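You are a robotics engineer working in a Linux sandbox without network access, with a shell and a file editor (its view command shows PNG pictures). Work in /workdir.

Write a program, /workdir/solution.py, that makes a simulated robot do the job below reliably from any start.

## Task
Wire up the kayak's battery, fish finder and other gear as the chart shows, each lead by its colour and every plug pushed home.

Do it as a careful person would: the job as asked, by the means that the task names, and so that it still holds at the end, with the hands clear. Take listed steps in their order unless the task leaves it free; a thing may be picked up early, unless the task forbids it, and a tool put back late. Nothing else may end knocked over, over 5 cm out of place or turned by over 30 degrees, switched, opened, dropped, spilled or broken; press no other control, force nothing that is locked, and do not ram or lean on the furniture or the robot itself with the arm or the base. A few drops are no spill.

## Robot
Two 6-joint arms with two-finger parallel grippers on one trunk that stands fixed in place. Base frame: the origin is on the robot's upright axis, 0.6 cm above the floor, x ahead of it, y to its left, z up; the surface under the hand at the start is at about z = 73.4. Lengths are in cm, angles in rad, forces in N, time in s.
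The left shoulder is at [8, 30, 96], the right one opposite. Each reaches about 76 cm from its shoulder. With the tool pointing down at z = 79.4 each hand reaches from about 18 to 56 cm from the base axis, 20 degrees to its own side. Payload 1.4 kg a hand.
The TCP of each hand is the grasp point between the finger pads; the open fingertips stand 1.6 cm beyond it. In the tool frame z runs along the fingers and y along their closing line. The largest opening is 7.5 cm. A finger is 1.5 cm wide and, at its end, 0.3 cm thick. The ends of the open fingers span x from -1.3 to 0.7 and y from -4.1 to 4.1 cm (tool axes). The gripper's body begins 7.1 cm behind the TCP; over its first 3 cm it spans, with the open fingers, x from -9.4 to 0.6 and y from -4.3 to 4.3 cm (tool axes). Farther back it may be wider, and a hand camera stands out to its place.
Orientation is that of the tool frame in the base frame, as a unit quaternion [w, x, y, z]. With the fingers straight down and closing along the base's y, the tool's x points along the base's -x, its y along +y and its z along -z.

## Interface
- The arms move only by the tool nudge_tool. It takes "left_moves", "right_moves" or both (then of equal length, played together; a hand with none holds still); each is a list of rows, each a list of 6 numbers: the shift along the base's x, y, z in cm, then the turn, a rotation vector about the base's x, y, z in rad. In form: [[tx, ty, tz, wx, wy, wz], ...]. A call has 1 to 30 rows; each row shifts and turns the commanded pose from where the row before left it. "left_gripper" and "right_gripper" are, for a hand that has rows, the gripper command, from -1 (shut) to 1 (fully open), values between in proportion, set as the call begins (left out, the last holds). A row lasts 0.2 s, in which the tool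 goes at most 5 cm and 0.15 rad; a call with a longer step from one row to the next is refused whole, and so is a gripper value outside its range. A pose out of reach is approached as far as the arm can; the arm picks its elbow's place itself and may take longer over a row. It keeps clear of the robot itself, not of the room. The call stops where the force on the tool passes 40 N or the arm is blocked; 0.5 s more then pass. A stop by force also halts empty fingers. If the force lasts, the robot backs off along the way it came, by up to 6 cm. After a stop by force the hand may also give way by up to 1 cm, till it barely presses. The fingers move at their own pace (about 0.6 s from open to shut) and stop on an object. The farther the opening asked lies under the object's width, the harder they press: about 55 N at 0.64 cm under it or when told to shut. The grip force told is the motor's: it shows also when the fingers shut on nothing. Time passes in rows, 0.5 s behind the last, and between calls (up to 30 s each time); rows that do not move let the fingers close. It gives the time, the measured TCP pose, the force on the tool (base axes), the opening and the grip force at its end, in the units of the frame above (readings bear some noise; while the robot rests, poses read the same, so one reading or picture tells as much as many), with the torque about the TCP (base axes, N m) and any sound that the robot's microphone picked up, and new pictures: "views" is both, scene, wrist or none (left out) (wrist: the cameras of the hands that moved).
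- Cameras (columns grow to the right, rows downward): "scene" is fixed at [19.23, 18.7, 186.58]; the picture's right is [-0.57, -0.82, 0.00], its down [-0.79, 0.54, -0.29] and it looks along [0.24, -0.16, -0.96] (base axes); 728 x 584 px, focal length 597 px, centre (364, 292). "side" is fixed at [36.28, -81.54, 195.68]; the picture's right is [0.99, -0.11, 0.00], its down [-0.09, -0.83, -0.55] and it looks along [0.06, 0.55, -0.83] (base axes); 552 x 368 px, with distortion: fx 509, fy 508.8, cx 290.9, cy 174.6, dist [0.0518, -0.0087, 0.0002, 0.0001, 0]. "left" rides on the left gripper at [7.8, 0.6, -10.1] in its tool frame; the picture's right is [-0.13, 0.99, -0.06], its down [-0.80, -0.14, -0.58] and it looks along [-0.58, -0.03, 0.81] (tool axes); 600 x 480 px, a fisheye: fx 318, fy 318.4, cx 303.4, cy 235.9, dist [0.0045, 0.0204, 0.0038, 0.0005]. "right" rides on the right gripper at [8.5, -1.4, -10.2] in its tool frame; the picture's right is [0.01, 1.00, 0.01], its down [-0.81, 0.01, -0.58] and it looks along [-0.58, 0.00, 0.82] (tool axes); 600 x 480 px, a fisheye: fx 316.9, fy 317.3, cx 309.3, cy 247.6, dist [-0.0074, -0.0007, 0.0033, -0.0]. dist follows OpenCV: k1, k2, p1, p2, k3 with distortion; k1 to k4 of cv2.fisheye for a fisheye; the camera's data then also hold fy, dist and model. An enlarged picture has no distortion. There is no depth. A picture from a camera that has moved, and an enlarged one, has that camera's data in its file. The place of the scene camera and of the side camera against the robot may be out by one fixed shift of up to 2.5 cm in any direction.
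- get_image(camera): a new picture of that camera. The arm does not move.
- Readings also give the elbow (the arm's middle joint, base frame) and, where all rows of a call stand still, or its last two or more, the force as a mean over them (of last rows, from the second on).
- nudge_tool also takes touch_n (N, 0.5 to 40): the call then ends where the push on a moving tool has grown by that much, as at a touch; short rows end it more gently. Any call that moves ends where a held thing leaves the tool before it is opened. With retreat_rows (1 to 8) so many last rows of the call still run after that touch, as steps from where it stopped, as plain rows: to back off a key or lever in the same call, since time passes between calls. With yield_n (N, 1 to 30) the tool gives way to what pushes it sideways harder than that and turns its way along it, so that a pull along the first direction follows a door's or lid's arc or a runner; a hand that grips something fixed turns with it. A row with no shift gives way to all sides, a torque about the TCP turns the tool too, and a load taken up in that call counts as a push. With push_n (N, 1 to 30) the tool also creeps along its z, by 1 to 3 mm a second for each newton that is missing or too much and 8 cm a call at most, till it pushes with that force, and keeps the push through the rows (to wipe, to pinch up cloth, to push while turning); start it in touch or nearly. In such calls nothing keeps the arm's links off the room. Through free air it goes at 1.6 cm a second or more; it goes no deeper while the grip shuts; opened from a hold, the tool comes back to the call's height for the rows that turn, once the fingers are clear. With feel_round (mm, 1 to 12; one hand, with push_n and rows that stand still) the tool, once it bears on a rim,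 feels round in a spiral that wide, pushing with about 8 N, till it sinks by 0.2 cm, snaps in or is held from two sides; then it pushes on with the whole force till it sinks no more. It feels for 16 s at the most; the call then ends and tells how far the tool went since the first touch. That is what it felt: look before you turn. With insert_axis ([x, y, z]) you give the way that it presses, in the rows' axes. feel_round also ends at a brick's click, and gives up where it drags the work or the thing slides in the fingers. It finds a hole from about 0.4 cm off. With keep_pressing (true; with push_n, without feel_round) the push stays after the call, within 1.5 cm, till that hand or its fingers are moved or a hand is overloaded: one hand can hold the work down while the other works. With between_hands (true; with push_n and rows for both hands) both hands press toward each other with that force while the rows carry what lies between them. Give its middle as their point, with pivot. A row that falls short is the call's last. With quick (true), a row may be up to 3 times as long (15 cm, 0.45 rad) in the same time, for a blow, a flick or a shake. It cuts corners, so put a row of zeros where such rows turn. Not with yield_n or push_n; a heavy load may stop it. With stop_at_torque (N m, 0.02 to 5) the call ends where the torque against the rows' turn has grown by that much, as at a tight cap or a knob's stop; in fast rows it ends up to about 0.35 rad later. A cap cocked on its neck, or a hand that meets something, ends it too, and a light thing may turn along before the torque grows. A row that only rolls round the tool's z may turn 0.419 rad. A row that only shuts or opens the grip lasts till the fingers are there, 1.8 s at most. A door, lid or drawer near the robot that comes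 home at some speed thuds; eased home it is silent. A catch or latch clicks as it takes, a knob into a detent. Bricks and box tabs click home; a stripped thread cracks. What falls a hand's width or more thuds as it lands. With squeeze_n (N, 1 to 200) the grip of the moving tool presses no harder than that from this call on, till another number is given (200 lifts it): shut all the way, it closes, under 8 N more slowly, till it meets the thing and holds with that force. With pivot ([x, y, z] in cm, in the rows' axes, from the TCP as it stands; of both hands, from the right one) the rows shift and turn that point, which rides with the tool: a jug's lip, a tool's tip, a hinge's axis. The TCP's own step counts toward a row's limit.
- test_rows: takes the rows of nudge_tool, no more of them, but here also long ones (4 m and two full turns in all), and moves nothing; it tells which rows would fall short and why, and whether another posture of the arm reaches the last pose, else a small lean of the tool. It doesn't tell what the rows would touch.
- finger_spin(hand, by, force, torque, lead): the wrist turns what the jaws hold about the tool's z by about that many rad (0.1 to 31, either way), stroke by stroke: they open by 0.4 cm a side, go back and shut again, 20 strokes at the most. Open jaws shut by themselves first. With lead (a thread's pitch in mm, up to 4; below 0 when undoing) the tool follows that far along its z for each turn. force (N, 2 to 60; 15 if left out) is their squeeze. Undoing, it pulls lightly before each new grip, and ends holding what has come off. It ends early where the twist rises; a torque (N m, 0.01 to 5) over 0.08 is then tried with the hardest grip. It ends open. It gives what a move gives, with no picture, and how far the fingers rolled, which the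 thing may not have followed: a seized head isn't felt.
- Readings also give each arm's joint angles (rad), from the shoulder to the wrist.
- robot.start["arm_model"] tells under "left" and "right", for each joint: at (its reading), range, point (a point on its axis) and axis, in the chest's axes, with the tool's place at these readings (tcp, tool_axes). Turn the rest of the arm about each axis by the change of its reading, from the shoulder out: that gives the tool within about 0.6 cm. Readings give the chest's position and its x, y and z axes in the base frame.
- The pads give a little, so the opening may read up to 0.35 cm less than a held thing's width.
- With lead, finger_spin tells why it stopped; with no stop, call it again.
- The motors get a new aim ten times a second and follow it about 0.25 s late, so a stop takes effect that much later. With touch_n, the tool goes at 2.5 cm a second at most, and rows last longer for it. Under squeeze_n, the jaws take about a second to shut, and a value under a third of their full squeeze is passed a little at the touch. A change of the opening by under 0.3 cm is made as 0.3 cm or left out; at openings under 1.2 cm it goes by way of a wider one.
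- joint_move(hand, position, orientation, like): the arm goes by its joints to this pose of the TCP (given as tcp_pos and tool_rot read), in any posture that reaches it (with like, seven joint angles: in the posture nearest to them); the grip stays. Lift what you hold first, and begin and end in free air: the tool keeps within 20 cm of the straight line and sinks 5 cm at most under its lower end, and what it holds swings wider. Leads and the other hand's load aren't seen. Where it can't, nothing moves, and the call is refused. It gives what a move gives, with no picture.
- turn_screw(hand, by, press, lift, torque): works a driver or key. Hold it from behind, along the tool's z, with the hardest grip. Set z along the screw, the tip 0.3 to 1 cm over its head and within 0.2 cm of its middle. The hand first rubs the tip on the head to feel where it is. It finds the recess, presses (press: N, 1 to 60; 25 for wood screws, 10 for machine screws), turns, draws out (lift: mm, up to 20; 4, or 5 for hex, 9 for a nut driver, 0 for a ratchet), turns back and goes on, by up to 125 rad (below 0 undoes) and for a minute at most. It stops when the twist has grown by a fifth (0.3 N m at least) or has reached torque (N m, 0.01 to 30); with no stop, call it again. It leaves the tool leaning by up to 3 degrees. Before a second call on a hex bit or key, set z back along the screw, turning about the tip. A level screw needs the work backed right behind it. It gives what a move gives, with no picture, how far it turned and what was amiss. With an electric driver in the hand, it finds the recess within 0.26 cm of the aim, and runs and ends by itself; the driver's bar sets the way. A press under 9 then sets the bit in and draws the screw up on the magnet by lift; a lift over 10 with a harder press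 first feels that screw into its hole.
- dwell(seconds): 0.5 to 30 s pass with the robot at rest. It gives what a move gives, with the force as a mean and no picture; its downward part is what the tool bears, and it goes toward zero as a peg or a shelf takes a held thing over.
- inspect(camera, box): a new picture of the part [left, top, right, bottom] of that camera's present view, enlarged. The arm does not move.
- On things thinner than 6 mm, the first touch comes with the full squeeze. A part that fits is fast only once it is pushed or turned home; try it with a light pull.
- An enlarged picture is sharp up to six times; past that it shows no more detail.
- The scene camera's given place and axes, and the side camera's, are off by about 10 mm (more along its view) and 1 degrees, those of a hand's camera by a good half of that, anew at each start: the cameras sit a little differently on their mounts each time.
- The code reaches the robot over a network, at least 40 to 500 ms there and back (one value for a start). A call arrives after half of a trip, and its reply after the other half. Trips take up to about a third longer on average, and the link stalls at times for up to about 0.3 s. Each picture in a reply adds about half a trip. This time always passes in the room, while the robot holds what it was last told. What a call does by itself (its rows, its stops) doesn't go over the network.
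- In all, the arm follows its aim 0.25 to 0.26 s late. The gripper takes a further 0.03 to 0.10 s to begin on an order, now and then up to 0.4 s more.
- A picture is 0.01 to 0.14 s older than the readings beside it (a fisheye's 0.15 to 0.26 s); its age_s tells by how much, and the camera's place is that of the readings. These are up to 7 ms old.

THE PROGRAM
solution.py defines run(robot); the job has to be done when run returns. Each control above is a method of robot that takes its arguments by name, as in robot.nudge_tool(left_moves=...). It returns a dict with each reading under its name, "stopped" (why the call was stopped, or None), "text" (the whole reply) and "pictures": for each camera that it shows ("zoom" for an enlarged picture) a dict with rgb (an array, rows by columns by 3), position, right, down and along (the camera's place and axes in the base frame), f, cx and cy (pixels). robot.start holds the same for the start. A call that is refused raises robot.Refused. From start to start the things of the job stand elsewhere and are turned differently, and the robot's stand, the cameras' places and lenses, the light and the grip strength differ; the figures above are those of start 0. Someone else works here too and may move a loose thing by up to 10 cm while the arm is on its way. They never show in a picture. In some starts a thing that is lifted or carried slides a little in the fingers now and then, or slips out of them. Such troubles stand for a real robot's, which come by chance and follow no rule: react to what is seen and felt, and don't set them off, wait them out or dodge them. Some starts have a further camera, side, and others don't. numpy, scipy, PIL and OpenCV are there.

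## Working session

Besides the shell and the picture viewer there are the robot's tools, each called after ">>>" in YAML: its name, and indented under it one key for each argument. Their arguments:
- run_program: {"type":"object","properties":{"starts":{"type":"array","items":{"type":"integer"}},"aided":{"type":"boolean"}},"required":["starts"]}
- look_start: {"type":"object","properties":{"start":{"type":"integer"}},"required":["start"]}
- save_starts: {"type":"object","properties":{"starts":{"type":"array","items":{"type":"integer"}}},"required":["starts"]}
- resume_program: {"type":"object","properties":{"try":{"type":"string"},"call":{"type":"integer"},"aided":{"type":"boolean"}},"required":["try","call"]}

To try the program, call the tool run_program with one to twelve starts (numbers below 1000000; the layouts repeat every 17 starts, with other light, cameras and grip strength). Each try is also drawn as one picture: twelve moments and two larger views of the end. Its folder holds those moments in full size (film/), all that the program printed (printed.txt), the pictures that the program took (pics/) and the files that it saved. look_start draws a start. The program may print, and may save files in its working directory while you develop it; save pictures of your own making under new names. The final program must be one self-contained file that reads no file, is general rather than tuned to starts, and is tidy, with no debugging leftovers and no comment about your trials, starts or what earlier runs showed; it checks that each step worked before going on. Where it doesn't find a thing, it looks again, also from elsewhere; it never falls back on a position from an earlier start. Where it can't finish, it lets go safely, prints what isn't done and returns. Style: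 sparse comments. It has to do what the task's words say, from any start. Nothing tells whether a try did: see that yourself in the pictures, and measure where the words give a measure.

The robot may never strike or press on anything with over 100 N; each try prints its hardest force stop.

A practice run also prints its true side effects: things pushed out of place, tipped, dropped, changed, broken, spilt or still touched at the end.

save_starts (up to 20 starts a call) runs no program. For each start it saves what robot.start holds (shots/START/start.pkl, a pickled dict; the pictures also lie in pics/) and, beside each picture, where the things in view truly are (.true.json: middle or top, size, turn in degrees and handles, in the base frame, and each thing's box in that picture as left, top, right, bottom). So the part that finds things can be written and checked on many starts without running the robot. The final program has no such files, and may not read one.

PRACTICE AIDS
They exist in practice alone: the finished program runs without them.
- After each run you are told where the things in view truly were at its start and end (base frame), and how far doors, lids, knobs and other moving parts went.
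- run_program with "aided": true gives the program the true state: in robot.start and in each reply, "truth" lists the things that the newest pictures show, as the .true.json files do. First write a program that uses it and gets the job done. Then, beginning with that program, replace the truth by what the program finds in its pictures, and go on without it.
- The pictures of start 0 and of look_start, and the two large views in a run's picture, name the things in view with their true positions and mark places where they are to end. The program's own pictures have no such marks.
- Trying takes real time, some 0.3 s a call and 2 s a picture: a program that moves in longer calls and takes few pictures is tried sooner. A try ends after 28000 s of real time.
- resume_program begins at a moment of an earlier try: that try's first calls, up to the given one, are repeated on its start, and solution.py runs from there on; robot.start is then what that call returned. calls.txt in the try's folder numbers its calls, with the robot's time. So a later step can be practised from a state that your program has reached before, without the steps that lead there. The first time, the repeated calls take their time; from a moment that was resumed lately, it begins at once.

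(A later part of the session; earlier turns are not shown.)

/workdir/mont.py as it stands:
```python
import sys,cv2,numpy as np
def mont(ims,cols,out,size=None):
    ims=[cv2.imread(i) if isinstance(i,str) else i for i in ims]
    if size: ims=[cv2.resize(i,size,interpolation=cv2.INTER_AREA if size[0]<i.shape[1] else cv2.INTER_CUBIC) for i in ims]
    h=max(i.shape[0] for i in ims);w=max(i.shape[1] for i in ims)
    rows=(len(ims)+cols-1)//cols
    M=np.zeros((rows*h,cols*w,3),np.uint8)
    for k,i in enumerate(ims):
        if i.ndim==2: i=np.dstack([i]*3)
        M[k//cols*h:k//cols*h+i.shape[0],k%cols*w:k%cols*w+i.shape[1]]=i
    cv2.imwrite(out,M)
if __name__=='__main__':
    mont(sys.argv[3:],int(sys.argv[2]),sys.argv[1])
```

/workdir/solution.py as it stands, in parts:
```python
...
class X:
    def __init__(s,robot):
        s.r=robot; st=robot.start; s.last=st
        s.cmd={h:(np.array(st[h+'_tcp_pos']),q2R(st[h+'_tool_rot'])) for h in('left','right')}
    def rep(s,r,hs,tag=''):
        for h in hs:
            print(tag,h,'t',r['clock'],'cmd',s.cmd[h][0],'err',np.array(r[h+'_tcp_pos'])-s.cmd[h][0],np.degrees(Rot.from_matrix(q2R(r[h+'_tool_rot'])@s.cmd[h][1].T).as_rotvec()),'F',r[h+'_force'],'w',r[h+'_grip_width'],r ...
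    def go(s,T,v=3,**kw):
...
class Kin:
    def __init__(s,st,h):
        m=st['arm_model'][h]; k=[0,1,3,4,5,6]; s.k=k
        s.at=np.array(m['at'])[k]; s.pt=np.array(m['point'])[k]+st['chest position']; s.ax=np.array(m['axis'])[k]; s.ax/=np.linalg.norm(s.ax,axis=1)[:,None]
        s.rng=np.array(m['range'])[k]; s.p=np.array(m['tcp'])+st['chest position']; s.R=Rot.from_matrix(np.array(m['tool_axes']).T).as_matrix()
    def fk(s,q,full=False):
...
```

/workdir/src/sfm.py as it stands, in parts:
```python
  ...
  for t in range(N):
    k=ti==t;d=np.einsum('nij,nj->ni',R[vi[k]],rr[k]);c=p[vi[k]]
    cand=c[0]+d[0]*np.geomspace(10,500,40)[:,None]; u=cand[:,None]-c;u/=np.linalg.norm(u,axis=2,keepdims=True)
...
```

```bash
cd /workdir
cat > src/p1_core.py <<'E'
"""Wires the kayak's gear as its chart shows. Lengths are in cm, in the base frame."""
import itertools

import cv2
import numpy as np
from scipy import ndimage, sparse
from scipy.optimize import least_squares, linear_sum_assignment
from scipy.sparse.csgraph import connected_components
from scipy.spatial.transform import Rotation

UP = np.array([0.0, 0.0, 1.0])
JOINTS = [0, 1, 3, 4, 5, 6]
JOINT_PLAY = np.radians([0.35, 0.65, 0.7, 0.6, 0.5, 0.45])
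CALIBRATION_SPREAD = np.r_[np.radians([1.3, 0.4, 0.3, 2.5, 1.3, 2.5]), [0.4] * 3, [0.009] * 3]


class Trouble(Exception):
    """A step did not work."""


# ---------------------------------------------------------------- geometry

def norm(v):
    return np.linalg.norm(v, axis=-1)


def unit(v):
    v = np.asarray(v, float)
    return v / (np.linalg.norm(v, axis=-1, keepdims=True) + 1e-12)


def turn(vector):
    return cv2.Rodrigues(np.asarray(vector, float))[0]


def turn_vector(matrix):
    return Rotation.from_matrix(matrix).as_rotvec()


def skew(v):
    return np.cross(np.eye(3), v[..., None, :])


def frame(position, axes):
    pose = np.eye(4)
    pose[:3, :3], pose[:3, 3] = axes, position
    return pose


def place(pose, points):
    return np.asarray(points, float) @ pose[:3, :3].T + pose[:3, 3]


def shifted(pose, shift):
    return frame(pose[:3, 3] + shift, pose[:3, :3])


def step_between(a, b):
    return np.r_[b[:3, 3] - a[:3, 3], turn_vector(b[:3, :3] @ a[:3, :3].T)]


def stepped(pose, step):
    return frame(pose[:3, 3] + step[:3], turn(step[3:]) @ pose[:3, :3])


def heading(yaw, rise=0.0):
    yaw, rise = np.radians([yaw, rise])
    return np.array([np.cos(yaw) * np.cos(rise), np.sin(yaw) * np.cos(rise), np.sin(rise)])


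def yaw_of(v):
    return np.degrees(np.arctan2(v[1], v[0]))


def rise_of(v):
    return np.degrees(np.arcsin(np.clip(unit(v)[2], -1, 1)))


def angle_between(a, b):
    return np.degrees(np.arccos(np.clip(unit(a) @ unit(b), -1, 1)))


def tool_pose(position, yaw, lean):
    """Fingers down, leant forward by lean and headed along yaw (degrees)."""
    axes = turn(UP * np.radians(yaw)) @ turn([0, -np.radians(lean), 0]) @ np.diag([-1.0, 1, -1])
    return frame(position, axes)


def meeting_point(origins, directions, weights=1.0):
    across = np.eye(3) - directions[:, :, None] * directions[:, None]
    across = across * np.reshape(weights, (-1, 1, 1))
    return np.linalg.lstsq(across.sum(0), np.einsum('nij,nj->i', across, origins), rcond=None)[0]


def camera_pose(picture):
    axes = np.c_[picture['right'], picture['down'], picture['along']]
    return frame(picture['position'], Rotation.from_matrix(axes).as_matrix())


class View:
    """A picture with its lens and its best known pose."""

    def __init__(self, picture, arm=None):
        self.rgb = np.ascontiguousarray(picture['rgb'], np.uint8)
        self.size = np.array(self.rgb.shape[1::-1])
        self.focal = np.array([picture['f'], picture.get('fy', picture['f'])])
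        self.centre = np.array([picture['cx'], picture['cy']]) - 0.5
        self.fisheye = picture.get('model') == 'fisheye'
        self.dist = np.asarray(picture.get('dist', [0, 0]), float)[:4 if self.fisheye else 2]
        self.pose = camera_pose(picture)
        self.arm = arm
        if arm:
            self.joints = arm.nearest_joints(self.pose @ np.linalg.inv(arm.mount), arm.joints)
            self.pose = arm.camera_at(self.joints)

    @property
    def origin(self):
        return self.pose[:3, 3]

    @property
    def grey(self):
        return cv2.cvtColor(self.rgb, cv2.COLOR_RGB2GRAY)

    def _stretch(self, r):
        return 1 + sum(k * r ** (2 * i + 2) for i, k in enumerate(self.dist))

    def project(self, points):
        local = (np.asarray(points, float) - self.origin) @ self.pose[:3, :3]
        off = norm(local[..., :2]) + 1e-12
        r = np.arctan2(off, local[..., 2]) if self.fisheye else off / np.maximum(local[..., 2], 1e-3)
        r = r * self._stretch(np.minimum(r, 1.3))
        return local[..., :2] * (r / off)[..., None] * self.focal + self.centre

    def rays(self, pixels):
        flat = (np.asarray(pixels, float) - self.centre) / self.focal
        r = seen = norm(flat) + 1e-12
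        for _ in range(10):
            r = seen / self._stretch(r)
        if self.fisheye:
            r = np.tan(np.minimum(r, 1.5))
        local = np.concatenate([flat * (r / seen)[..., None], np.ones(r.shape + (1,))], -1)
        return unit(local) @ self.pose[:3, :3].T

    def on_level(self, pixels, z):
        rays = self.rays(pixels)
        return self.origin + rays * ((z - self.origin[2]) / np.minimum(rays[..., 2:], -1e-3))

    def shows(self, points, margin=0):
        pixels = self.project(points)
        return np.all((pixels >= margin) & (pixels < self.size - 1 - margin), -1)

    def pixels_per_cm(self, point):
        across = unit(np.cross(point - self.origin, self.pose[:3, 2] + 1e-6))
        return norm(self.project(point + 0.1 * across) - self.project(point)) * 10

    def sample(self, points, image=None):
        pixels = self.project(points).astype(np.float32)
        return cv2.remap(self.rgb if image is None else image, pixels, None, cv2.INTER_LINEAR,
                         borderMode=cv2.BORDER_REPLICATE)


# ---------------------------------------------------------------- arms

class Arm:
    """One arm's kinematics. Joint angles are those the motors read; poses are true unless named read."""

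    def __init__(self, start, name):
        model = start['arm_model'][name]
        chest = frame(start['chest position'], np.array(start['chest axes']).T)
        self.name = name
        self.side = 1 if name == 'left' else -1
        self.home = np.array(model['at'])[JOINTS]
        self.limits = np.array(model['range'])[JOINTS].T
        self.points = place(chest, model['point'])[JOINTS]
        self.axes = unit(np.array(model['axis'])[JOINTS] @ chest[:3, :3].T)
        self.tool = chest @ frame(model['tcp'], Rotation.from_matrix(np.array(model['tool_axes']).T).as_matrix())
        self.mount = np.linalg.inv(self.tool) @ camera_pose(start['pictures'][name])
        self.errors = np.zeros(12)  # joint offsets, then the camera's shift and turn on its mount
        self.joints = self.home
        self.read(start)
        self.command = self.chain(self.joints)[0]

    def read(self, reply):
        w, x, y, z = reply[self.name + '_tool_rot']
        pose = frame(reply[self.name + '_tcp_pos'], Rotation.from_quat([x, y, z, w]).as_matrix())
        self.joints = self.nearest_joints(pose, np.array(reply[self.name + '_joint angles'])[JOINTS])
        self.force = np.array(reply[self.name + '_force'])
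        self.opening = reply[self.name + '_grip_width']

    def chain(self, joints):
        """The tool's pose and each joint's point and axis."""
        axes, shift, points, spins = np.eye(3), np.zeros(3), [], []
        for point, axis, angle in zip(self.points, self.axes, joints - self.home):
            points.append(axes @ point + shift)
            spins.append(axes @ axis)
            axes = axes @ turn(axis * angle)
            shift = points[-1] - axes @ point
        return frame(shift, axes) @ self.tool, np.array(points), np.array(spins)

    def jacobian(self, joints, at=None):
        pose, points, spins = self.chain(joints)
        return np.r_[np.cross(spins, (pose[:3, 3] if at is None else at) - points).T, spins.T]

    def nearest_joints(self, read_pose, joints):
        weight = np.array([0.05] * 3 + [1.0] * 3)
        for _ in range(25):
            pose, points, spins = self.chain(joints)
            miss = step_between(pose, read_pose) * weight
            if np.abs(miss).max() < 2e-5:
                break
            slope = np.c_[np.cross(spins, pose[:3, 3] - points), spins] * weight
            change = np.linalg.solve(slope @ slope.T + 1e-4 * np.eye(6), slope @ miss)
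            joints = joints + change / max(1, np.abs(change).max() / 0.5)
        return joints

    def bend(self, joints):
        """How far the links lie from the motors' readings: offsets, and sag under their weight."""
        pose, points, spins = self.chain(joints)
        centres = np.array([points[0], (points[1] + points[2]) / 2, (points[2] + points[3]) / 2,
                            points[4], points[5], points[5] + 4 * pose[:3, 2]])
        weights = np.triu(np.tile([0, 14.4, 9.6, 4.6, 3.9, 5.9], (6, 1)))
        levers = (weights @ centres - weights.sum(1)[:, None] * points) / 100
        torque = np.sum(spins * np.cross(levers, -UP), 1)
        sag = np.array([0, 0.045, 0.04, 0.25, 0, 0]) * torque
        sag[4] = 0.2 * np.tanh(torque[4] / 0.1)
        return self.errors[:6] + np.radians(sag)

    def pose_at(self, joints):
        return self.chain(joints + self.bend(joints))[0]

    @property
    def pose(self):
        return self.pose_at(self.joints)

    @property
    def camera(self):
        """The camera's pose in the tool frame."""
        return stepped(self.mount, self.errors[6:])

    def camera_at(self, joints):
        return self.pose_at(joints) @ self.camera

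    def joints_for(self, pose, near=None, margin=0.03):
        """The readings at which the tool truly is at this pose, or None if it is out of reach."""
        if near is None:
            bearing = yaw_of(place(pose, [-4.4, 0, -16]) - self.points[0])
            twist = (yaw_of(pose[:3, 1]) - 90 - bearing + 180) % 360 - 180
            near = np.array([np.radians(bearing) * self.axes[0, 2], 0.3, 2.1, 0.3, np.pi / 2,
                             np.radians(twist) * self.axes[5, 2]])
        links = self.nearest_joints(pose, near)
        if np.abs(self.chain(links)[0] - pose).max() > 0.01:
            return None
        joints = links - self.bend(links)
        return joints if np.all((joints > self.limits[0] + margin) & (joints < self.limits[1] - margin)) else None


# ---------------------------------------------------------------- self-calibration

def feature_tracks(views):
    """Features of the room seen in three views or more: (view, track, ray in the camera) per sighting."""
    sift = cv2.SIFT_create(1500, contrastThreshold=0.02)
    rays, marks = [], []
    for view in views:
        stack = np.array([v.grey for v in views if v.arm is view.arm])
        room = cv2.erode((np.percentile(stack, 85, axis=0) > 90).astype(np.uint8), np.ones((9, 9)))
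        points, found = sift.detectAndCompute(view.grey, room)
        if found is None:
            points, found = [], np.zeros((0, 128), np.float32)
        pixels = np.reshape([p.pt for p in points], (-1, 2)) - 0.25
        rays.append(view.rays(pixels) @ view.pose[:3, :3])
        marks.append(np.sqrt(found / found.sum(1, keepdims=True)))
    first = np.cumsum([0] + [len(r) for r in rays])
    links = [np.zeros((0, 2), int)]
    for a, b in itertools.combinations(range(len(views)), 2):
        if min(len(rays[a]), len(rays[b])) < 20:
            continue
        likeness = marks[a] @ marks[b].T
        i, j = np.arange(len(likeness)), likeness.argmax(1)
        keep, best = likeness.argmax(0)[j] == i, likeness[i, j]
        likeness[i, j] = 0
        keep &= 1 - best < 0.55 * (1 - likeness.max(1))
        keep &= norm(rays[a] - rays[b][j]) > (0.02 if views[a].arm is views[b].arm else 0)
        i, j = i[keep], j[keep]
        if len(i) >= 14:
            flat = [r[:, :2] / r[:, 2:] for r in (rays[a][i], rays[b][j])]
            agree = cv2.findEssentialMat(*flat, np.eye(3), cv2.RANSAC, 0.999, 0.004)[1]
            if agree is not None and agree.sum() >= 14:
                links.append(np.c_[i + first[a], j + first[b]][agree.ravel() > 0])
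    links = np.concatenate(links)
    graph = sparse.coo_matrix((np.ones(len(links)), links.T), shape=(first[-1],) * 2)
    track = connected_components(graph, directed=False)[1]
    seen_in = np.repeat(np.arange(len(views)), np.diff(first))
    spread = np.bincount(np.unique(np.c_[track, seen_in], axis=0)[:, 0])
    keep = ((spread >= 3) & (np.bincount(track) <= spread * 1.2))[track]
    return seen_in[keep], np.unique(track[keep], return_inverse=True)[1], np.concatenate(rays)[keep]


def calibrate(arms, views):
    """Bundle adjustment of both arms' joint offsets and camera mounts. Gives the agreeing sightings per arm."""
    seen_in, track, rays = feature_tracks(views)
    if len(track) < 100:
        return [0, 0]
    count, marks = len(views), track.max() + 1
    own = [slice(0, 12) if v.arm is arms[0] else slice(12, 24) for v in views]
    state = np.r_[arms[0].errors, arms[1].errors, np.zeros(6 * count)]
    prior = np.r_[CALIBRATION_SPREAD, CALIBRATION_SPREAD, np.tile([0.06] * 3 + [0.002] * 3, count)] ** -2

    def sightings():
        arms[0].errors, arms[1].errors = state[:12].copy(), state[12:24].copy()
        for view, wobble in zip(views, state[24:].reshape(-1, 6)):
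            view.pose = stepped(view.arm.camera_at(view.joints), wobble)
        poses = np.array([v.pose for v in views])[seen_in]
        return poses[:, :3, 3], np.einsum('nij,nj->ni', poses[:, :3, :3], rays)

    def rough_points(origins, directions):
        lead = np.unique(track, return_index=True)[1]
        trials = origins[lead] + directions[lead] * np.geomspace(10, 500, 60)[:, None, None]
        cost = [np.bincount(track, norm(unit(t[track] - origins) - directions)) for t in trials]
        return trials[np.argmin(cost, 0), np.arange(marks)]

    def blocks(values, index):
        return sparse.bsr_matrix((values, index, np.arange(len(index) + 1)),
                                 shape=(3 * len(index), values.shape[2] * (count if index is seen_in else marks)))

    for k in range(40):
        origins, directions = sightings()
        if k in (0, 8):
            points = rough_points(origins, directions)
        reach = norm(points[track] - origins)
        towards = unit(points[track] - origins)
        miss = towards - directions
        weight = 500 / np.hypot(1, norm(miss) / max(0.0015, 0.05 * 0.8 ** k))[:, None, None]
        slope = (np.eye(3) - towards[:, :, None] * towards[:, None]) / reach[:, None, None] * weight
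        by_point = blocks(slope, track)
        by_view = blocks(np.concatenate([-slope, skew(directions) * weight], 2), seen_in)
        spread = np.c_[np.zeros((6 * count, 24)), np.eye(6 * count)]
        for i, view in enumerate(views):
            links = view.joints + view.arm.bend(view.joints)
            on_mount = np.kron(np.eye(2), view.arm.chain(links)[0][:3, :3])
            spread[6 * i:6 * i + 6, own[i]] = np.c_[view.arm.jacobian(links, view.origin), on_mount]
        far = np.bincount(track, reach) / np.bincount(track)
        inverse = (by_point.T @ by_point + sparse.diags(np.repeat(10 / far ** 2, 3))).tobsr((3, 3))
        inverse.data = np.linalg.inv(inverse.data)
        mixed, residual = by_view.T @ by_point, (miss * weight[:, 0]).ravel()
        reduced = (by_view.T @ by_view - mixed @ inverse @ mixed.T).toarray()
        pull = by_view.T @ residual - mixed @ (inverse @ (by_point.T @ residual))
        change = -np.linalg.solve(spread.T @ reduced @ spread + np.diag(prior), spread.T @ pull + prior * state)
        moves = -(inverse @ (by_point.T @ residual + mixed.T @ (spread @ change))).reshape(-1, 3)
        points = points + moves / np.maximum(1, norm(moves) / (0.3 * far))[:, None]
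        state += change
    sightings()
    agreeing = np.bincount(seen_in[norm(miss) < 0.004], minlength=count)
    return [sum(n for n, v in zip(agreeing, views) if v.arm is arm) for arm in arms]

E
cat > /tmp/a.py <<'E'
exec(open('src/p1_core.py').read())
import pickle,time
np.set_printoptions(precision=2,suppress=True,linewidth=200)
for s in (0,3,12):
  L=pickle.load(open(f'runs/005_start{s}/L.pkl','rb'));st=L[0]
  ref=None
  for sub in (range(28),[0,4,8,11,13,17,18,19,24],[0,1,4,7,9,12,17,21]):
    arms=[Arm(st,'left'),Arm(st,'right')];V=[View(st['pictures'][a.name],a) for a in arms]
    for k,a in enumerate(arms):
        for i in sub:
            r=L[1+28*k+i];a.read(r);V.append(View(r['pictures'][a.name],a))
    t=time.time();n=calibrate(arms,V)
    print(s,n,round(time.time()-t,1))
    if ref is None: ref=arms; pickle.dump([a.errors for a in arms],open(f'tmp/cal{s}.pkl','wb'))
    for a,b in zip(arms,ref):
        T=tool_pose([45,a.side*20,76],0,45);q=b.joints_for(T);d=step_between(T,a.pose_at(q))
        print('  ',np.degrees(a.errors[:6]),a.errors[6:9],np.degrees(a.errors[9:]),d[:3],np.degrees(d[3:]))
E
python3 /tmp/a.py
```

```text
0 [np.int64(5784), np.int64(7343)] 40.0
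   [-1.7   0.28  0.2   4.42  1.7  -2.73] [ 0.28 -0.07  0.  ] [ 0.16 -0.09  0.15] [-0.01  0.01 -0.01] [0.03 0.03 0.01]
   [ 2.3   0.08 -0.3  -0.43  0.35 -0.26] [-0.67 -0.03 -0.27] [0.2  0.81 0.02] [-0. -0.  0.] [-0. -0. -0.]
0 [np.int64(872), np.int64(1339)] 5.2
   [-1.65  0.33  0.21  4.44  1.65 -2.68] [ 0.37 -0.1   0.14] [ 0.03 -0.2   0.16] [-0.05 -0.04 -0.05] [-0.02  0.11 -0.04]
   [ 2.21  0.   -0.09 -0.57  0.22 -0.25] [-0.56  0.08 -0.1 ] [ 0.26  0.74 -0.02] [-0.07 -0.05 -0.01] [ 0.1   0.02 -0.01]
0 [np.int64(421), np.int64(847)] 3.6
   [-1.8   0.35  0.1   4.43  1.55 -2.8 ] [ 0.36 -0.01  0.06] [-0.02 -0.34  0.13] [ 0.04  0.02 -0.02] [-0.03  0.05 -0.04]
   [ 2.15 -0.1  -0.08 -0.57  0.25 -0.23] [-0.55  0.09 -0.19] [ 0.22  0.66 -0.02] [-0.03 -0.09  0.05] [ 0.12 -0.07 -0.11]
3 [np.int64(7366), np.int64(7432)] 44.3
   [ 0.54  0.24 -0.02 -1.09 -0.07 -1.68] [-0.44  0.4   0.2 ] [-0.2   0.77 -0.09] [-0. -0. -0.] [-0.  0. -0.]
   [-0.37  0.3   0.17  0.01  1.12  2.56] [ 0.27  0.37 -0.27] [-0.37 -0.44 -0.03] [-0. -0. -0.] [-0.01  0.01 -0.01]
3 [np.int64(1266), np.int64(1268)] 5.7
   [ 0.47  0.25  0.02 -1.15 -0.07 -1.66] [-0.41  0.41  0.22] [-0.31  0.75 -0.09] [-0.    0.05 -0.01] [-0.02 -0.    0.08]
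   [-0.23  0.24  0.26 -0.07  1.18  2.61] [ 0.25  0.36 -0.19] [-0.39 -0.42 -0.02] [-0.04  0.07  0.02] [-0.   -0.05  0.05]
3 [np.int64(618), np.int64(688)] 4.8
   [ 0.35  0.16 -0.09 -0.94 -0.12 -1.7 ] [-0.37  0.43  0.11] [-0.24  0.62 -0.09] [0.06 0.11 0.05] [-0.03  0.01  0.14]
   [-0.38  0.3   0.02  0.07  1.1   2.52] [ 0.29  0.38 -0.34] [-0.37 -0.51 -0.03] [0.08 0.02 0.04] [-0.   -0.06  0.03]
12 [np.int64(7679), np.int64(7027)] 43.1
   [ 0.96  0.3  -0.17  2.41  1.07 -2.99] [ 0.76 -0.12 -0.64] [-0.84 -0.14  0.19] [-0.01  0.01 -0.01] [0.01 0.02 0.01]
   [-0.22  0.19  0.03  4.18  1.32 -0.51] [-0.5   0.15  0.44] [-0.19  0.02 -0.07] [-0.01 -0.01 -0.01] [-0.02  0.03 -0.01]
12 [np.int64(1249), np.int64(1314)] 6.2
   [ 0.99  0.21 -0.02  2.36  1.07 -3.  ] [ 0.75 -0.15 -0.59] [-0.86 -0.25  0.21] [-0.07  0.    0.01] [ 0.02  0.02 -0.03]
   [-0.3   0.08 -0.1   4.32  1.31 -0.49] [-0.38  0.24  0.5 ] [-0.08  0.01 -0.1 ] [ 0.08 -0.04  0.08] [ 0.03 -0.06 -0.1 ]
12 [np.int64(807), np.int64(927)] 5.1
   [ 0.86  0.37 -0.12  2.38  0.98 -2.95] [ 0.81 -0.11 -0.69] [-0.84 -0.34  0.19] [-0.04  0.06 -0.07] [-0.05  0.13  0.08]
   [-0.35  0.11  0.19  3.99  1.23 -0.6 ] [-0.47  0.21  0.37] [-0.06 -0.04 -0.09] [-0.02 -0.09  0.01] [ 0.01 -0.04 -0.02]
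```

```bash
cd /workdir; cat > src/p2_rig.py <<'E'

# ---------------------------------------------------------------- moving and looking

def straight_path(arm, joints, goal, pace=3.0):
    """Joint angles along the straight line to a pose, or None if the arm cannot follow it."""
    start = arm.pose_at(joints)
    step = step_between(start, goal)
    count = max(1, int(np.ceil(max(norm(step[:3]) / pace, norm(step[3:]) / 0.12))))
    path = []
    for k in range(1, count + 1):
        following = arm.joints_for(stepped(start, step * k / count), joints, margin=0.01)
        if following is None or np.abs(following - joints).max() > 0.45:
            return None
        joints = following
        path.append(joints)
    return path


def joint_path(arm, joints, goal):
    step = step_between(arm.chain(joints)[0], arm.chain(goal)[0])
    count = max(1, int(np.ceil(max(np.abs(goal - joints).max() / 0.1, norm(step[:3]) / 2.5))))
    return list(np.linspace(joints, goal, count + 1)[1:])


class Rig:
    """The robot's controls, in calibrated terms."""

    def __init__(self, robot):
        self.robot = robot
        self.arms = [Arm(robot.start, 'left'), Arm(robot.start, 'right')]

    def other(self, arm):
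        return self.arms[arm is self.arms[0]]

    def follow(self, paths, opening=None, **options):
        """Plays {arm: joint path}. Gives the last reply; its 'stopped' tells if a path was cut short."""
        aims = {}
        for arm, path in paths.items():
            aims[arm] = [arm.command]
            for joints in path:
                last = aims[arm][-1]
                step = step_between(last, arm.chain(joints)[0])
                parts = int(max(norm(step[:3]) / 4.5, norm(step[3:]) / 0.145)) + 1
                aims[arm] += [stepped(last, step * (k + 1) / parts) for k in range(parts)]
            if opening is not None:
                options[arm.name + '_gripper'] = float(np.clip(opening / 3.75 - 1, -1, 1))
        length = max(len(poses) for poses in aims.values())
        for poses in aims.values():
            poses += poses[-1:] * (length - len(poses))
        for first in range(0, length - 1, 30):
            part = {arm: poses[first:first + 31] for arm, poses in aims.items()}
            lag = {arm: step_between(arm.chain(arm.joints)[0], arm.command) for arm in part}
            rows = {arm.name + '_moves': [step_between(a, b).tolist() for a, b in zip(poses, poses[1:])]
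                    for arm, poses in part.items()}
            reply = dict(self.robot.nudge_tool(**rows, **options))
            for arm in self.arms:
                arm.read(reply)
            if 'short' in reply['text'] and not reply['stopped']:
                reply['stopped'] = 'fell short'
            for arm, poses in part.items():
                arm.command = poses[-1]
                if reply['stopped']:
                    arm.command = stepped(arm.chain(arm.joints)[0], lag[arm] * (norm(lag[arm][:3]) < 1))
            if reply['stopped']:
                break
        return reply

    def line(self, arm, goal, pace=3.0, **options):
        path = straight_path(arm, arm.joints, goal, pace)
        if path is None:
            raise Trouble('a pose is out of reach')
        return self.follow({arm: path}, **options)

    def settle(self, arm, goal, within=0.08, tries=5):
        """Works the joints through their friction until the tool rests at the goal."""
        target = arm.joints_for(goal, arm.joints, margin=0)
        if target is None:
            raise Trouble('a pose is out of reach')
        extra = np.zeros(6)
        for _ in range(tries):
            miss = step_between(arm.pose, goal)
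            if norm(miss[:3]) < within and norm(miss[3:]) < 0.012:
                break
            lack = target - arm.joints
            self.follow({arm: [target + JOINT_PLAY * np.tanh(lack / 0.0026) + extra] * 2 + [target]})
            rest = target - arm.joints
            extra = np.where(rest * lack > 0, extra + 0.7 * rest, 0).clip(-0.01, 0.01)

    def grip(self, arm, opening, **options):
        held = arm.nearest_joints(arm.command, arm.joints)
        return self.follow({arm: [held] * 3}, opening, **options)

    def look(self, arm):
        return View(self.robot.get_image(camera=arm.name)['pictures'][arm.name], arm)

    def lens(self, arm=None):
        """What a camera would see now, without a new picture."""
        view = View(self.robot.start['pictures'][arm.name if arm else 'scene'])
        if arm:
            view.pose = arm.camera_at(arm.joints)
        return view

    def zoom(self, arm, point, radius):
        """An enlarged picture round a point, from a hand's camera or (arm None) the scene's."""
        lens = self.lens(arm)
        half = np.clip(radius * lens.pixels_per_cm(point), 45, lens.size[1] / 2)
        middle = np.clip(lens.project(point), half, lens.size - half)
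        box = [int(round(v)) for v in np.r_[middle - half, middle + half]]
        return View(self.robot.inspect(camera=arm.name if arm else 'scene', box=box)['pictures']['zoom'], arm)

E
cat > src/dev_survey.py <<'E'
import pickle
np.set_printoptions(precision=2,suppress=True,linewidth=200)
SURVEY=[((31,30,93,0,15),)*2,((31,34,90,40,35),)*2,((32,44,88,-35,40),)*2,((33,22,85,0,45),)*2,
 ((33,45,97,10,10),(32,2,86,-10,42)),((35,40,99,-50,50),(33,5,97,-35,20)),((33,25,100,0,40),)*2,((33,5,97,-35,20),(35,40,99,-50,50)),((32,2,86,-10,42),(33,45,97,10,10))]
def run(robot):
    rig=Rig(robot);V=[View(robot.start['pictures'][a.name],a) for a in rig.arms]
    def both(S,joint=False,**kw):
        P={}
        for a,(x,y,z,yaw,l) in zip(rig.arms,S):
            T=tool_pose([x,y*a.side,z],yaw*a.side,l)
            P[a]=joint_path(a,a.joints,a.joints_for(T)) if joint else straight_path(a,a.joints,T)
            P[a]+=P[a][-1:]*2
        r=rig.follow(P,**kw)
        if r['stopped']: print(S,r['text'])
        return r
    for S in SURVEY:
        r=both(S,views='wrist'); V+=[View(r['pictures'][a.name],a) for a in rig.arms]
    print(calibrate(rig.arms,V))
    Z=[];W=[]
    both([(30,28,92,0,0)]*2)
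    for a in rig.arms:
        W.append(rig.look(a))
    both([(16,58,97,70,10)]*2,joint=True)
    S=[rig.zoom(None,np.array([41,y,74.]),23) for y in (38,0,-38)]
    r=robot.get_image(camera='scene')
    pickle.dump(dict(start=robot.start,arms=rig.arms,V=V,W=W,S=S,scene=r),open('D.pkl','wb'))
    print(' '*3000)
E
cat src/p1* src/p2* src/dev_survey.py > solution.py
```

```text
(no output)
```

>>> run_program:
  starts: [16]
  aided: true

```text
start 16: the program crashed; ended at 45 s after 17 calls; force stops 0; side effects: none; picture: runs/007_start16/film.png
truly, at the start (base frame, cm): white lead middle [29.4, -14.7, 74.1]; white plug middle [32.5, 15.0, 74.4], turned 141.0 degrees; white plug middle [22.8, -43.5, 74.4], turned -21.0 degrees; blue lead middle [30.5, -18.8, 74.0]; blue plug middle [31.4, 1.9, 74.4], turned 174.0 degrees; blue plug middle [29.8, -39.4, 74.4], turned 113.0 degrees; yellow lead middle [41.9, 10.5, 74.3]; yellow plug middle [40.3, 26.8, 74.4], turned 12.0 degrees; yellow plug middle [38.4, -5.4, 74.4], turned 159.0 degrees; green lead middle [33.1, -31.6, 74.0]; green plug middle [34.5, -16.0, 74.4], turned -4.0 degrees; green plug middle [35.5, -47.4, 74.4], turned -168.0 degrees; red lead middle [45.1, 18.5, 74.2]; red plug middle [49.3, 34.6, 74.4], turned -20.0 degrees; red plug middle [40.7, 2.5, 74.5], turned -106.0 degrees; kayak battery middle [50.3, -7.4, 82.8], turned -94.0 degrees
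truly, at the end (base frame, cm): white lead middle [29.4, -14.7, 74.1]; white plug middle [32.5, 15.0, 74.4], turned 141.0 degrees; white plug middle [22.8, -43.5, 74.4], turned -21.0 degrees; blue lead middle [30.5, -18.8, 74.0]; blue plug middle [31.4, 1.9, 74.4], turned 174.0 degrees; blue plug middle [29.8, -39.4, 74.4], turned 113.0 degrees; yellow lead middle [41.9, 10.5, 74.3]; yellow plug middle [40.3, 26.8, 74.4], turned 12.0 degrees; yellow plug middle [38.4, -5.4, 74.4], turned 159.0 degrees; green lead middle [33.1, -31.6, 74.0]; green plug middle [34.5, -16.0, 74.4], turned -4.0 degrees; green plug middle [35.5, -47.4, 74.4], turned -168.0 degrees; red lead middle [45.1, 18.5, 74.2]; red plug middle [49.3, 34.6, 74.4], turned -20.0 degrees; red plug middle [40.7, 2.5, 74.5], turned -106.0 degrees; winch drum middle [50.6, 72.1, 78.3], turned -138.0 degrees
[np.int64(1309), np.int64(543)]
Traceback (most recent call last):
  File "solution.py", line 490, in run
    pickle.dump(dict(start=robot.start,arms=rig.arms,V=V,W=W,S=S,scene=r),open('D.pkl','wb'))
    ~~~~~~~~~~~^^^^^^^^^^^^^^^^^^^^^^^^^^^^^^^^^^^^^^^^^^^^^^^^^^^^^^^^^^^^^^^^^^^^^^^^^^^^^^
_pickle.PicklingError: Can't pickle <class '<run_path>.Arm'>: import of module '<run_path>' failed
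```

```bash
cd /workdir; P=$(ls -d runs/*|tail -1); ls $P; cut -c1-200 $P/printed.txt | sed 's/  */ /g' | tail -30
```

```text
D.pkl
calls.txt
film
film.png
pics
printed.txt
solution.py
[np.int64(1309), np.int64(543)]
Traceback (most recent call last):
 File "solution.py", line 490, in run
 pickle.dump(dict(start=robot.start,arms=rig.arms,V=V,W=W,S=S,scene=r),open('D.pkl','wb'))
 ~~~~~~~~~~~^^^^^^^^^^^^^^^^^^^^^^^^^^^^^^^^^^^^^^^^^^^^^^^^^^^^^^^^^^^^^^^^^^^^^^^^^^^^^^
_pickle.PicklingError: Can't pickle <class '<run_path>.Arm'>: import of module '<run_path>' failed
```

```bash
cd /workdir; cat > src/dev_base.py <<'E'

import pickle, sys, types, time, os, glob
np.set_printoptions(precision=2,suppress=True,linewidth=200,legacy='1.25')
_m=types.ModuleType('sol');sys.modules['sol']=_m
for _k,_v in list(globals().items()):
    if isinstance(_v,type) and _v.__module__ in ('<run_path>','__main__','builtins') and _k[0]!='_':
        _v.__module__='sol';setattr(_m,_k,_v)
E
cat src/p1* src/p2* src/dev_base.py src/dev_survey.py > solution.py
cat > lib.py <<'E'
import glob as _g
for _f in sorted(_g.glob('/workdir/src/p[0-9]*.py'))+['/workdir/src/dev_base.py']: exec(compile(open(_f).read(),_f,'exec'))
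sys.path.insert(0,'/workdir')
from mont import mont
E
```

```text
(no output)
```

>>> run_program:
  starts: [34,35,36,37,38,39,40,41,42]
  aided: true

```text
start 34: the program ran to its end; ended at 49 s after 17 calls; force stops 0; side effects: none; picture: runs/008_start34/film.png
truly, at the start (base frame, cm): white lead middle [32.9, -9.7, 73.6]; white plug middle [31.4, 19.4, 74.1], turned -4.0 degrees; white plug middle [40.8, -38.2, 74.1], turned -11.0 degrees; blue lead middle [44.2, -19.4, 73.7]; blue plug middle [44.4, 1.1, 74.1], turned 11.0 degrees; blue plug middle [42.5, -39.6, 74.1], turned -156.0 degrees; yellow lead middle [43.6, 24.0, 73.9]; yellow plug middle [48.4, 39.8, 74.1], turned -112.0 degrees; yellow plug middle [40.0, 7.9, 74.1], turned -18.0 degrees; green lead middle [46.0, -29.3, 73.9]; green plug middle [46.6, -14.4, 74.1], turned -102.0 degrees; green plug middle [48.2, -44.0, 74.1], turned -109.0 degrees; red lead middle [44.3, 31.5, 73.7]; red plug middle [42.8, 47.8, 74.1], turned -84.0 degrees; red plug middle [47.8, 15.4, 74.1], turned 6.0 degrees; kayak battery middle [58.0, 7.6, 82.0], turned -85.0 degrees
truly, at the end (base frame, cm): white lead middle [32.9, -9.7, 73.6]; white plug middle [31.4, 19.4, 74.1], turned -4.0 degrees; white plug middle [40.8, -38.2, 74.1], turned -11.0 degrees; blue lead middle [44.2, -19.4, 73.7]; blue plug middle [44.4, 1.1, 74.1], turned 11.0 degrees; blue plug middle [42.5, -39.6, 74.1], turned -156.0 degrees; yellow lead middle [43.6, 24.0, 73.9]; yellow plug middle [48.4, 39.8, 74.1], turned -112.0 degrees; yellow plug middle [40.0, 7.9, 74.1], turned -18.0 degrees; green lead middle [46.0, -29.3, 73.9]; green plug middle [46.6, -14.4, 74.1], turned -102.0 degrees; green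 plug middle [48.2, -44.0, 74.1], turned -109.0 degrees; red lead middle [44.3, 31.5, 73.7]; red plug middle [42.8, 47.8, 74.1], turned -84.0 degrees; red plug middle [47.8, 15.4, 74.1], turned 6.0 degrees; winch drum middle [50.3, 76.8, 78.0], turned -40.0 degrees

start 35: the program ran to its end; ended at 46 s after 17 calls; force stops 0; side effects: none; picture: runs/008_start35/film.png
truly, at the start (base frame, cm): white lead middle [46.5, -6.8, 74.1]; white plug middle [47.5, 22.4, 74.6], turned -19.0 degrees; white plug middle [46.5, -35.9, 74.6], turned -4.0 degrees; blue lead middle [37.5, -20.6, 74.2]; blue plug middle [39.1, 0.0, 74.6], turned 108.0 degrees; blue plug middle [36.2, -41.2, 74.6], turned -58.0 degrees; yellow lead middle [54.7, 32.5, 74.2]; yellow plug middle [59.8, 48.3, 74.6], turned -56.0 degrees; yellow plug middle [49.6, 16.6, 74.6], turned -178.0 degrees; green lead middle [38.6, -24.4, 74.4]; green plug middle [41.0, -8.7, 74.6], turned -157.0 degrees; green plug middle [40.3, -40.4, 74.6], turned 16.0 degrees; red lead middle [45.4, 23.5, 74.2]; red plug middle [52.3, 38.1, 74.6], turned -141.0 degrees; red plug middle [40.8, 7.7, 74.6], turned 8.0 degrees; kayak battery middle [60.5, 3.0, 83.0], turned -111.0 degrees
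truly, at the end (base frame, cm): white lead middle [46.5, -6.8, 74.1]; white plug middle [47.5, 22.4, 74.6], turned -19.0 degrees; white plug middle [46.5, -35.9, 74.6], turned -4.0 degrees; blue lead middle [37.5, -20.6, 74.2]; blue plug middle [39.1, 0.0, 74.6], turned 108.0 degrees; blue plug middle [36.2, -41.2, 74.6], turned -58.0 degrees; yellow lead middle [54.7, 32.5, 74.2]; yellow plug middle [59.8, 48.3, 74.6], turned -56.0 degrees; yellow plug middle [49.6, 16.6, 74.6], turned -178.0 degrees; green lead middle [38.6, -24.4, 74.4]; green plug middle [41.0, -8.7, 74.6], turned -157.0 degrees; green plug middle [40.3, -40.4, 74.6], turned 16.0 degrees; red lead middle [45.4, 23.5, 74.2]; red plug middle [52.3, 38.1, 74.6], turned -141.0 degrees; red plug middle [40.8, 7.7, 74.6], turned 8.0 degrees

start 36: the program ran to its end; ended at 43 s after 17 calls; force stops 0; side effects: none; picture: runs/008_start36/film.png
truly, at the start (base frame, cm): white lead middle [37.1, 11.4, 74.7]; white plug middle [29.2, 40.4, 75.1], turned -1.0 degrees; white plug middle [45.0, -17.6, 75.1], turned 3.0 degrees; blue lead middle [36.7, -14.0, 74.7]; blue plug middle [32.2, 6.0, 75.1], turned 168.0 degrees; blue plug middle [39.5, -34.4, 75.1], turned 154.0 degrees; yellow lead middle [36.8, 30.5, 74.7]; yellow plug middle [37.9, 46.9, 75.1], turned -18.0 degrees; yellow plug middle [37.7, 14.0, 75.1], turned -148.0 degrees; green lead middle [47.7, -26.2, 74.7]; green plug middle [47.5, -10.2, 75.1], turned -23.0 degrees; green plug middle [48.3, -42.1, 75.1], turned 14.0 degrees; red lead middle [39.7, 22.8, 74.9]; red plug middle [42.5, 37.8, 75.1], turned -118.0 degrees; red plug middle [43.4, 7.8, 75.1], turned 27.0 degrees; kayak battery middle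 [54.9, -1.2, 83.1], turned -81.0 degrees
truly, at the end (base frame, cm): white lead middle [37.1, 11.4, 74.7]; white plug middle [29.2, 40.4, 75.1], turned -1.0 degrees; white plug middle [45.0, -17.6, 75.1], turned 3.0 degrees; blue lead middle [36.7, -14.0, 74.7]; blue plug middle [32.2, 6.0, 75.1], turned 168.0 degrees; blue plug middle [39.5, -34.4, 75.1], turned 154.0 degrees; yellow lead middle [36.8, 30.5, 74.7]; yellow plug middle [37.9, 46.9, 75.1], turned -18.0 degrees; yellow plug middle [37.7, 14.0, 75.1], turned -148.0 degrees; green lead middle [47.7, -26.2, 74.7]; green plug middle [47.5, -10.2, 75.1], turned -23.0 degrees; green plug middle [48.3, -42.1, 75.1], turned 14.0 degrees; red lead middle [39.7, 22.8, 74.9]; red plug middle [42.5, 37.8, 75.1], turned -118.0 degrees; red plug middle [43.4, 7.8, 75.1], turned 27.0 degrees; winch drum middle [42.3, 72.4, 78.9], turned -120.0 degrees

start 37: the program ran to its end; ended at 46 s after 17 calls; force stops 0; side effects: none; picture: runs/008_start37/film.png
truly, at the start (base frame, cm): white lead middle [38.4, -14.8, 74.5]; white plug middle [41.6, 15.0, 74.9], turned 18.0 degrees; white plug middle [35.5, -44.4, 74.9], turned -176.0 degrees; blue lead middle [40.6, -31.2, 74.5]; blue plug middle [40.5, -10.7, 74.9], turned -7.0 degrees; blue plug middle [41.7, -51.7, 74.9], turned 170.0 degrees; yellow lead middle [35.2, 14.2, 74.5]; yellow plug middle [39.1, 29.9, 74.9], turned -126.0 degrees; yellow plug middle [34.5, -2.1, 74.9], turned -83.0 degrees; green lead middle [48.8, -31.5, 74.5]; green plug middle [43.7, -16.6, 74.9], turned -123.0 degrees; green plug middle [49.9, -47.1, 74.9], turned 74.0 degrees; red lead middle [44.7, 26.5, 74.5]; red plug middle [52.0, 39.7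, 74.9], turned -56.0 degrees; red plug middle [47.1, 11.4, 74.9], turned -129.0 degrees; kayak battery middle [60.6, -8.2, 82.8], turned -88.0 degrees
truly, at the end (base frame, cm): white lead middle [38.4, -14.8, 74.5]; white plug middle [41.6, 15.0, 74.9], turned 18.0 degrees; white plug middle [35.5, -44.4, 74.9], turned -176.0 degrees; blue lead middle [40.6, -31.2, 74.5]; blue plug middle [40.5, -10.7, 74.9], turned -7.0 degrees; blue plug middle [41.7, -51.7, 74.9], turned 170.0 degrees; yellow lead middle [35.2, 14.2, 74.5]; yellow plug middle [39.1, 29.9, 74.9], turned -126.0 degrees; yellow plug middle [34.5, -2.1, 74.9], turned -83.0 degrees; green lead middle [48.8, -31.5, 74.5]; green plug middle [43.7, -16.6, 74.9], turned -123.0 degrees; green plug middle [49.9, -47.1, 74.9], turned 74.0 degrees; red lead middle [44.7, 26.5, 74.5]; red plug middle [52.0, 39.7, 74.9], turned -56.0 degrees; red plug middle [47.1, 11.4, 74.9], turned -129.0 degrees; tailing jaw ring middle [38.3, 79.0, 75.1], turned -88.0 degrees

start 38: the program ran to its end; ended at 46 s after 17 calls; force stops 0; side effects: none; picture: runs/008_start38/film.png
truly, at the start (base frame, cm): white lead middle [30.6, -4.3, 74.6]; white plug middle [33.0, 25.7, 75.0], turned 28.0 degrees; white plug middle [28.1, -34.4, 75.0], turned 81.0 degrees; blue lead middle [29.0, -19.8, 75.1]; blue plug middle [37.0, -3.2, 75.1], turned -138.0 degrees; blue plug middle [34.1, -38.0, 75.1], turned -50.0 degrees; yellow lead middle [35.2, 17.9, 74.6]; yellow plug middle [32.3, 33.0, 75.1], turned -130.0 degrees; yellow plug middle [33.4, 1.7, 75.0], turned -22.0 degrees; green lead middle [44.4, -19.9, 74.6]; green plug middle [45.0, -3.8, 75.0], turned 20.0 degrees; green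 plug middle [44.5, -35.8, 75.0], turned -144.0 degrees; red lead middle [42.8, 26.8, 74.6]; red plug middle [34.7, 40.2, 75.0], turned -115.0 degrees; red plug middle [41.3, 11.6, 75.0], turned -93.0 degrees; kayak battery middle [61.4, 0.0, 83.3], turned -106.0 degrees
truly, at the end (base frame, cm): white lead middle [30.6, -4.3, 74.6]; white plug middle [33.0, 25.7, 75.0], turned 28.0 degrees; white plug middle [28.1, -34.4, 75.0], turned 81.0 degrees; blue lead middle [29.0, -19.8, 75.1]; blue plug middle [37.0, -3.2, 75.1], turned -138.0 degrees; blue plug middle [34.1, -38.0, 75.1], turned -50.0 degrees; yellow lead middle [35.2, 17.9, 74.6]; yellow plug middle [32.3, 33.0, 75.1], turned -130.0 degrees; yellow plug middle [33.4, 1.7, 75.0], turned -22.0 degrees; green lead middle [44.4, -19.9, 74.6]; green plug middle [45.0, -3.8, 75.0], turned 20.0 degrees; green plug middle [44.5, -35.8, 75.0], turned -144.0 degrees; red lead middle [42.8, 26.8, 74.6]; red plug middle [34.7, 40.2, 75.0], turned -115.0 degrees; red plug middle [41.3, 11.6, 75.0], turned -93.0 degrees; winch drum middle [52.5, 69.3, 79.0], turned -46.0 degrees

start 39: the program ran to its end; ended at 40 s after 17 calls; force stops 0; side effects: none; picture: runs/008_start39/film.png
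truly, at the start (base frame, cm): white lead middle [43.6, 7.7, 75.2]; white plug middle [40.5, 36.1, 75.4], turned 13.0 degrees; white plug middle [30.7, -13.6, 74.4], turned 163.0 degrees; blue lead middle [32.5, -12.4, 74.3]; blue plug middle [33.6, 6.8, 75.5], turned -23.0 degrees; blue plug middle [39.3, -31.2, 75.4], turned -149.0 degrees; yellow lead middle [31.7, 32.0, 75.0]; yellow plug middle [31.7, 47.2, 75.4], turned -21.0 degrees; yellow plug middle [40.5, 19.4, 75.4], turned -115.0 degrees; green lead middle [51.3, -16.2, 75.0]; green plug middle [45.9, -1.0, 75.4], turned 142.0 degrees; green plug middle [55.8, -31.6, 75.4], turned 173.0 degrees; red lead middle [47.8, 37.9, 75.0]; red plug middle [48.6, 54.5, 75.4], turned -132.0 degrees; red plug middle [48.6, 21.3, 75.4], turned -142.0 degrees; kayak battery middle [59.8, 14.5, 83.6], turned -90.0 degrees
truly, at the end (base frame, cm): white lead middle [43.6, 7.7, 75.2]; white plug middle [40.5, 36.1, 75.4], turned 13.0 degrees; white plug middle [30.7, -13.6, 74.4], turned 163.0 degrees; blue lead middle [32.5, -12.4, 74.3]; blue plug middle [33.6, 6.8, 75.5], turned -23.0 degrees; blue plug middle [39.3, -31.2, 75.4], turned -149.0 degrees; yellow lead middle [31.7, 32.0, 75.0]; yellow plug middle [31.7, 47.2, 75.4], turned -21.0 degrees; yellow plug middle [40.5, 19.4, 75.4], turned -115.0 degrees; green lead middle [51.3, -16.2, 75.0]; green plug middle [45.9, -1.0, 75.4], turned 142.0 degrees; green plug middle [55.8, -31.6, 75.4], turned 173.0 degrees; red lead middle [47.8, 37.9, 75.0]; red plug middle [48.6, 54.5, 75.4], turned -132.0 degrees; red plug middle [48.6, 21.3, 75.4], turned -142.0 degrees; winch drum middle [40.2, 90.2, 79.3], turned -105.0 degrees

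start 40: the program ran to its end; ended at 40 s after 17 calls; force stops 0; side effects: none; picture: runs/008_start40/film.png
truly, at the start (base frame, cm): white lead middle [37.9, -18.0, 74.5]; white plug middle [44.7, 7.6, 74.9], turned 13.0 degrees; white plug middle [35.5, -45.6, 74.9], turned -9.0 degrees; blue lead middle [47.9, -27.1, 74.5]; blue plug middle [43.6, -8.5, 74.9], turned 106.0 degrees; blue plug middle [48.2, -47.6, 74.9], turned -177.0 degrees; yellow lead middle [30.8, 21.0, 74.5]; yellow plug middle [33.6, 37.3, 74.9], turned -38.0 degrees; yellow plug middle [29.4, 4.5, 74.9], turned -150.0 degrees; green lead middle [36.9, -37.0, 74.8]; green plug middle [36.8, -21.1, 75.0], turned -98.0 degrees; green plug middle [39.3, -52.8, 74.9], turned 27.0 degrees; red lead middle [38.1, 15.8, 74.5]; red plug middle [43.5, 31.3, 74.9], turned -22.0 degrees; red plug middle [31.7, 0.6, 74.9], turned -69.0 degrees; kayak battery middle [54.4, -3.7, 82.9], turned -74.0 degrees
truly, at the end (base frame, cm): white lead middle [37.9, -18.0, 74.5]; white plug middle [44.7, 7.6, 74.9], turned 13.0 degrees; white plug middle [35.5, -45.6, 74.9], turned -9.0 degrees; blue lead middle [47.9, -27.1, 74.5]; blue plug middle [43.6, -8.5, 74.9], turned 106.0 degrees; blue plug middle [48.2, -47.6, 74.9], turned -177.0 degrees; yellow lead middle [30.8, 21.0, 74.5]; yellow plug middle [33.6, 37.3, 74.9], turned -38.0 degrees; yellow plug middle [29.4, 4.5, 74.9], turned -150.0 degrees; green lead middle [36.9, -37.0, 74.8]; green plug middle [36.8, -21.1, 75.0], turned -98.0 degrees; green plug middle [39.3, -52.8, 74.9], turned 27.0 degrees; red lead middle [38.1, 15.8, 74.5]; red plug middle [43.5, 31.3, 74.9], turned -22.0 degrees; red plug middle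 [31.7, 0.6, 74.9], turned -69.0 degrees; winch drum middle [41.1, 67.3, 79.1], turned -96.0 degrees

start 41: the program ran to its end; ended at 45 s after 17 calls; force stops 0; side effects: none; picture: runs/008_start41/film.png
truly, at the start (base frame, cm): white lead middle [44.4, -2.3, 73.4]; white plug middle [40.3, 27.3, 73.7], turned 178.0 degrees; white plug middle [41.1, -31.0, 73.8], turned -115.0 degrees; blue lead middle [51.4, -22.7, 73.4]; blue plug middle [50.5, -2.3, 73.8], turned -172.0 degrees; blue plug middle [53.1, -42.2, 73.8], turned -2.0 degrees; yellow lead middle [40.1, 22.4, 73.3]; yellow plug middle [40.6, 37.8, 73.7], turned -152.0 degrees; yellow plug middle [41.3, 6.3, 73.7], turned -2.0 degrees; green lead middle [44.0, -24.7, 73.3]; green plug middle [44.1, -8.8, 73.7], turned 12.0 degrees; green plug middle [39.8, -39.8, 73.7], turned 164.0 degrees; red lead middle [53.2, 21.4, 73.3]; red plug middle [50.9, 37.1, 73.7], turned 17.0 degrees; red plug middle [52.8, 5.9, 73.7], turned -118.0 degrees; kayak battery middle [60.1, -5.3, 81.6], turned -90.0 degrees
truly, at the end (base frame, cm): white lead middle [44.4, -2.3, 73.4]; white plug middle [40.3, 27.3, 73.7], turned 178.0 degrees; white plug middle [41.1, -31.0, 73.8], turned -115.0 degrees; blue lead middle [51.4, -22.7, 73.4]; blue plug middle [50.5, -2.3, 73.8], turned -172.0 degrees; blue plug middle [53.1, -42.2, 73.8], turned -2.0 degrees; yellow lead middle [40.1, 22.4, 73.3]; yellow plug middle [40.6, 37.8, 73.7], turned -152.0 degrees; yellow plug middle [41.3, 6.3, 73.7], turned -2.0 degrees; green lead middle [44.0, -24.7, 73.3]; green plug middle [44.1, -8.8, 73.7], turned 12.0 degrees; green plug middle [39.8, -39.8, 73.7], turned 164.0 degrees; red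 lead middle [53.2, 21.4, 73.3]; red plug middle [50.9, 37.1, 73.7], turned 17.0 degrees; red plug middle [52.8, 5.9, 73.7], turned -118.0 degrees

start 42: the program ran to its end; ended at 41 s after 17 calls; force stops 0; side effects: none; picture: runs/008_start42/film.png
truly, at the start (base frame, cm): white lead middle [28.4, -0.6, 74.3]; white plug middle [29.3, 29.1, 74.7], turned -38.0 degrees; white plug middle [26.3, -30.2, 74.7], turned -13.0 degrees; blue lead middle [31.1, -20.9, 74.3]; blue plug middle [36.8, -1.1, 74.7], turned -30.0 degrees; blue plug middle [25.5, -40.6, 74.7], turned 175.0 degrees; yellow lead middle [45.5, 27.4, 74.3]; yellow plug middle [51.1, 42.2, 74.7], turned -64.0 degrees; yellow plug middle [46.8, 11.3, 74.7], turned -174.0 degrees; green lead middle [44.4, -20.8, 74.3]; green plug middle [46.8, -5.5, 74.7], turned -139.0 degrees; green plug middle [36.4, -34.2, 74.7], turned -44.0 degrees; red lead middle [43.2, 21.1, 74.7]; red plug middle [37.0, 34.5, 74.7], turned -12.0 degrees; red plug middle [42.2, 6.8, 74.8], turned -147.0 degrees; kayak battery middle [55.9, -2.7, 82.7], turned -85.0 degrees
truly, at the end (base frame, cm): white lead middle [28.4, -0.6, 74.3]; white plug middle [29.3, 29.1, 74.7], turned -38.0 degrees; white plug middle [26.3, -30.2, 74.7], turned -13.0 degrees; blue lead middle [31.1, -20.9, 74.3]; blue plug middle [36.8, -1.1, 74.7], turned -30.0 degrees; blue plug middle [25.5, -40.6, 74.7], turned 175.0 degrees; yellow lead middle [45.5, 27.4, 74.3]; yellow plug middle [51.1, 42.2, 74.7], turned -64.0 degrees; yellow plug middle [46.8, 11.3, 74.7], turned -174.0 degrees; green lead middle [44.4, -20.8, 74.3]; green plug middle [46.8, -5.5, 74.7], turned -139.0 degrees; green plug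 middle [36.4, -34.2, 74.7], turned -44.0 degrees; red lead middle [43.2, 21.1, 74.7]; red plug middle [37.0, 34.5, 74.7], turned -12.0 degrees; red plug middle [42.2, 6.8, 74.8], turned -147.0 degrees; winch drum middle [50.2, 66.4, 78.8], turned -63.0 degrees
```

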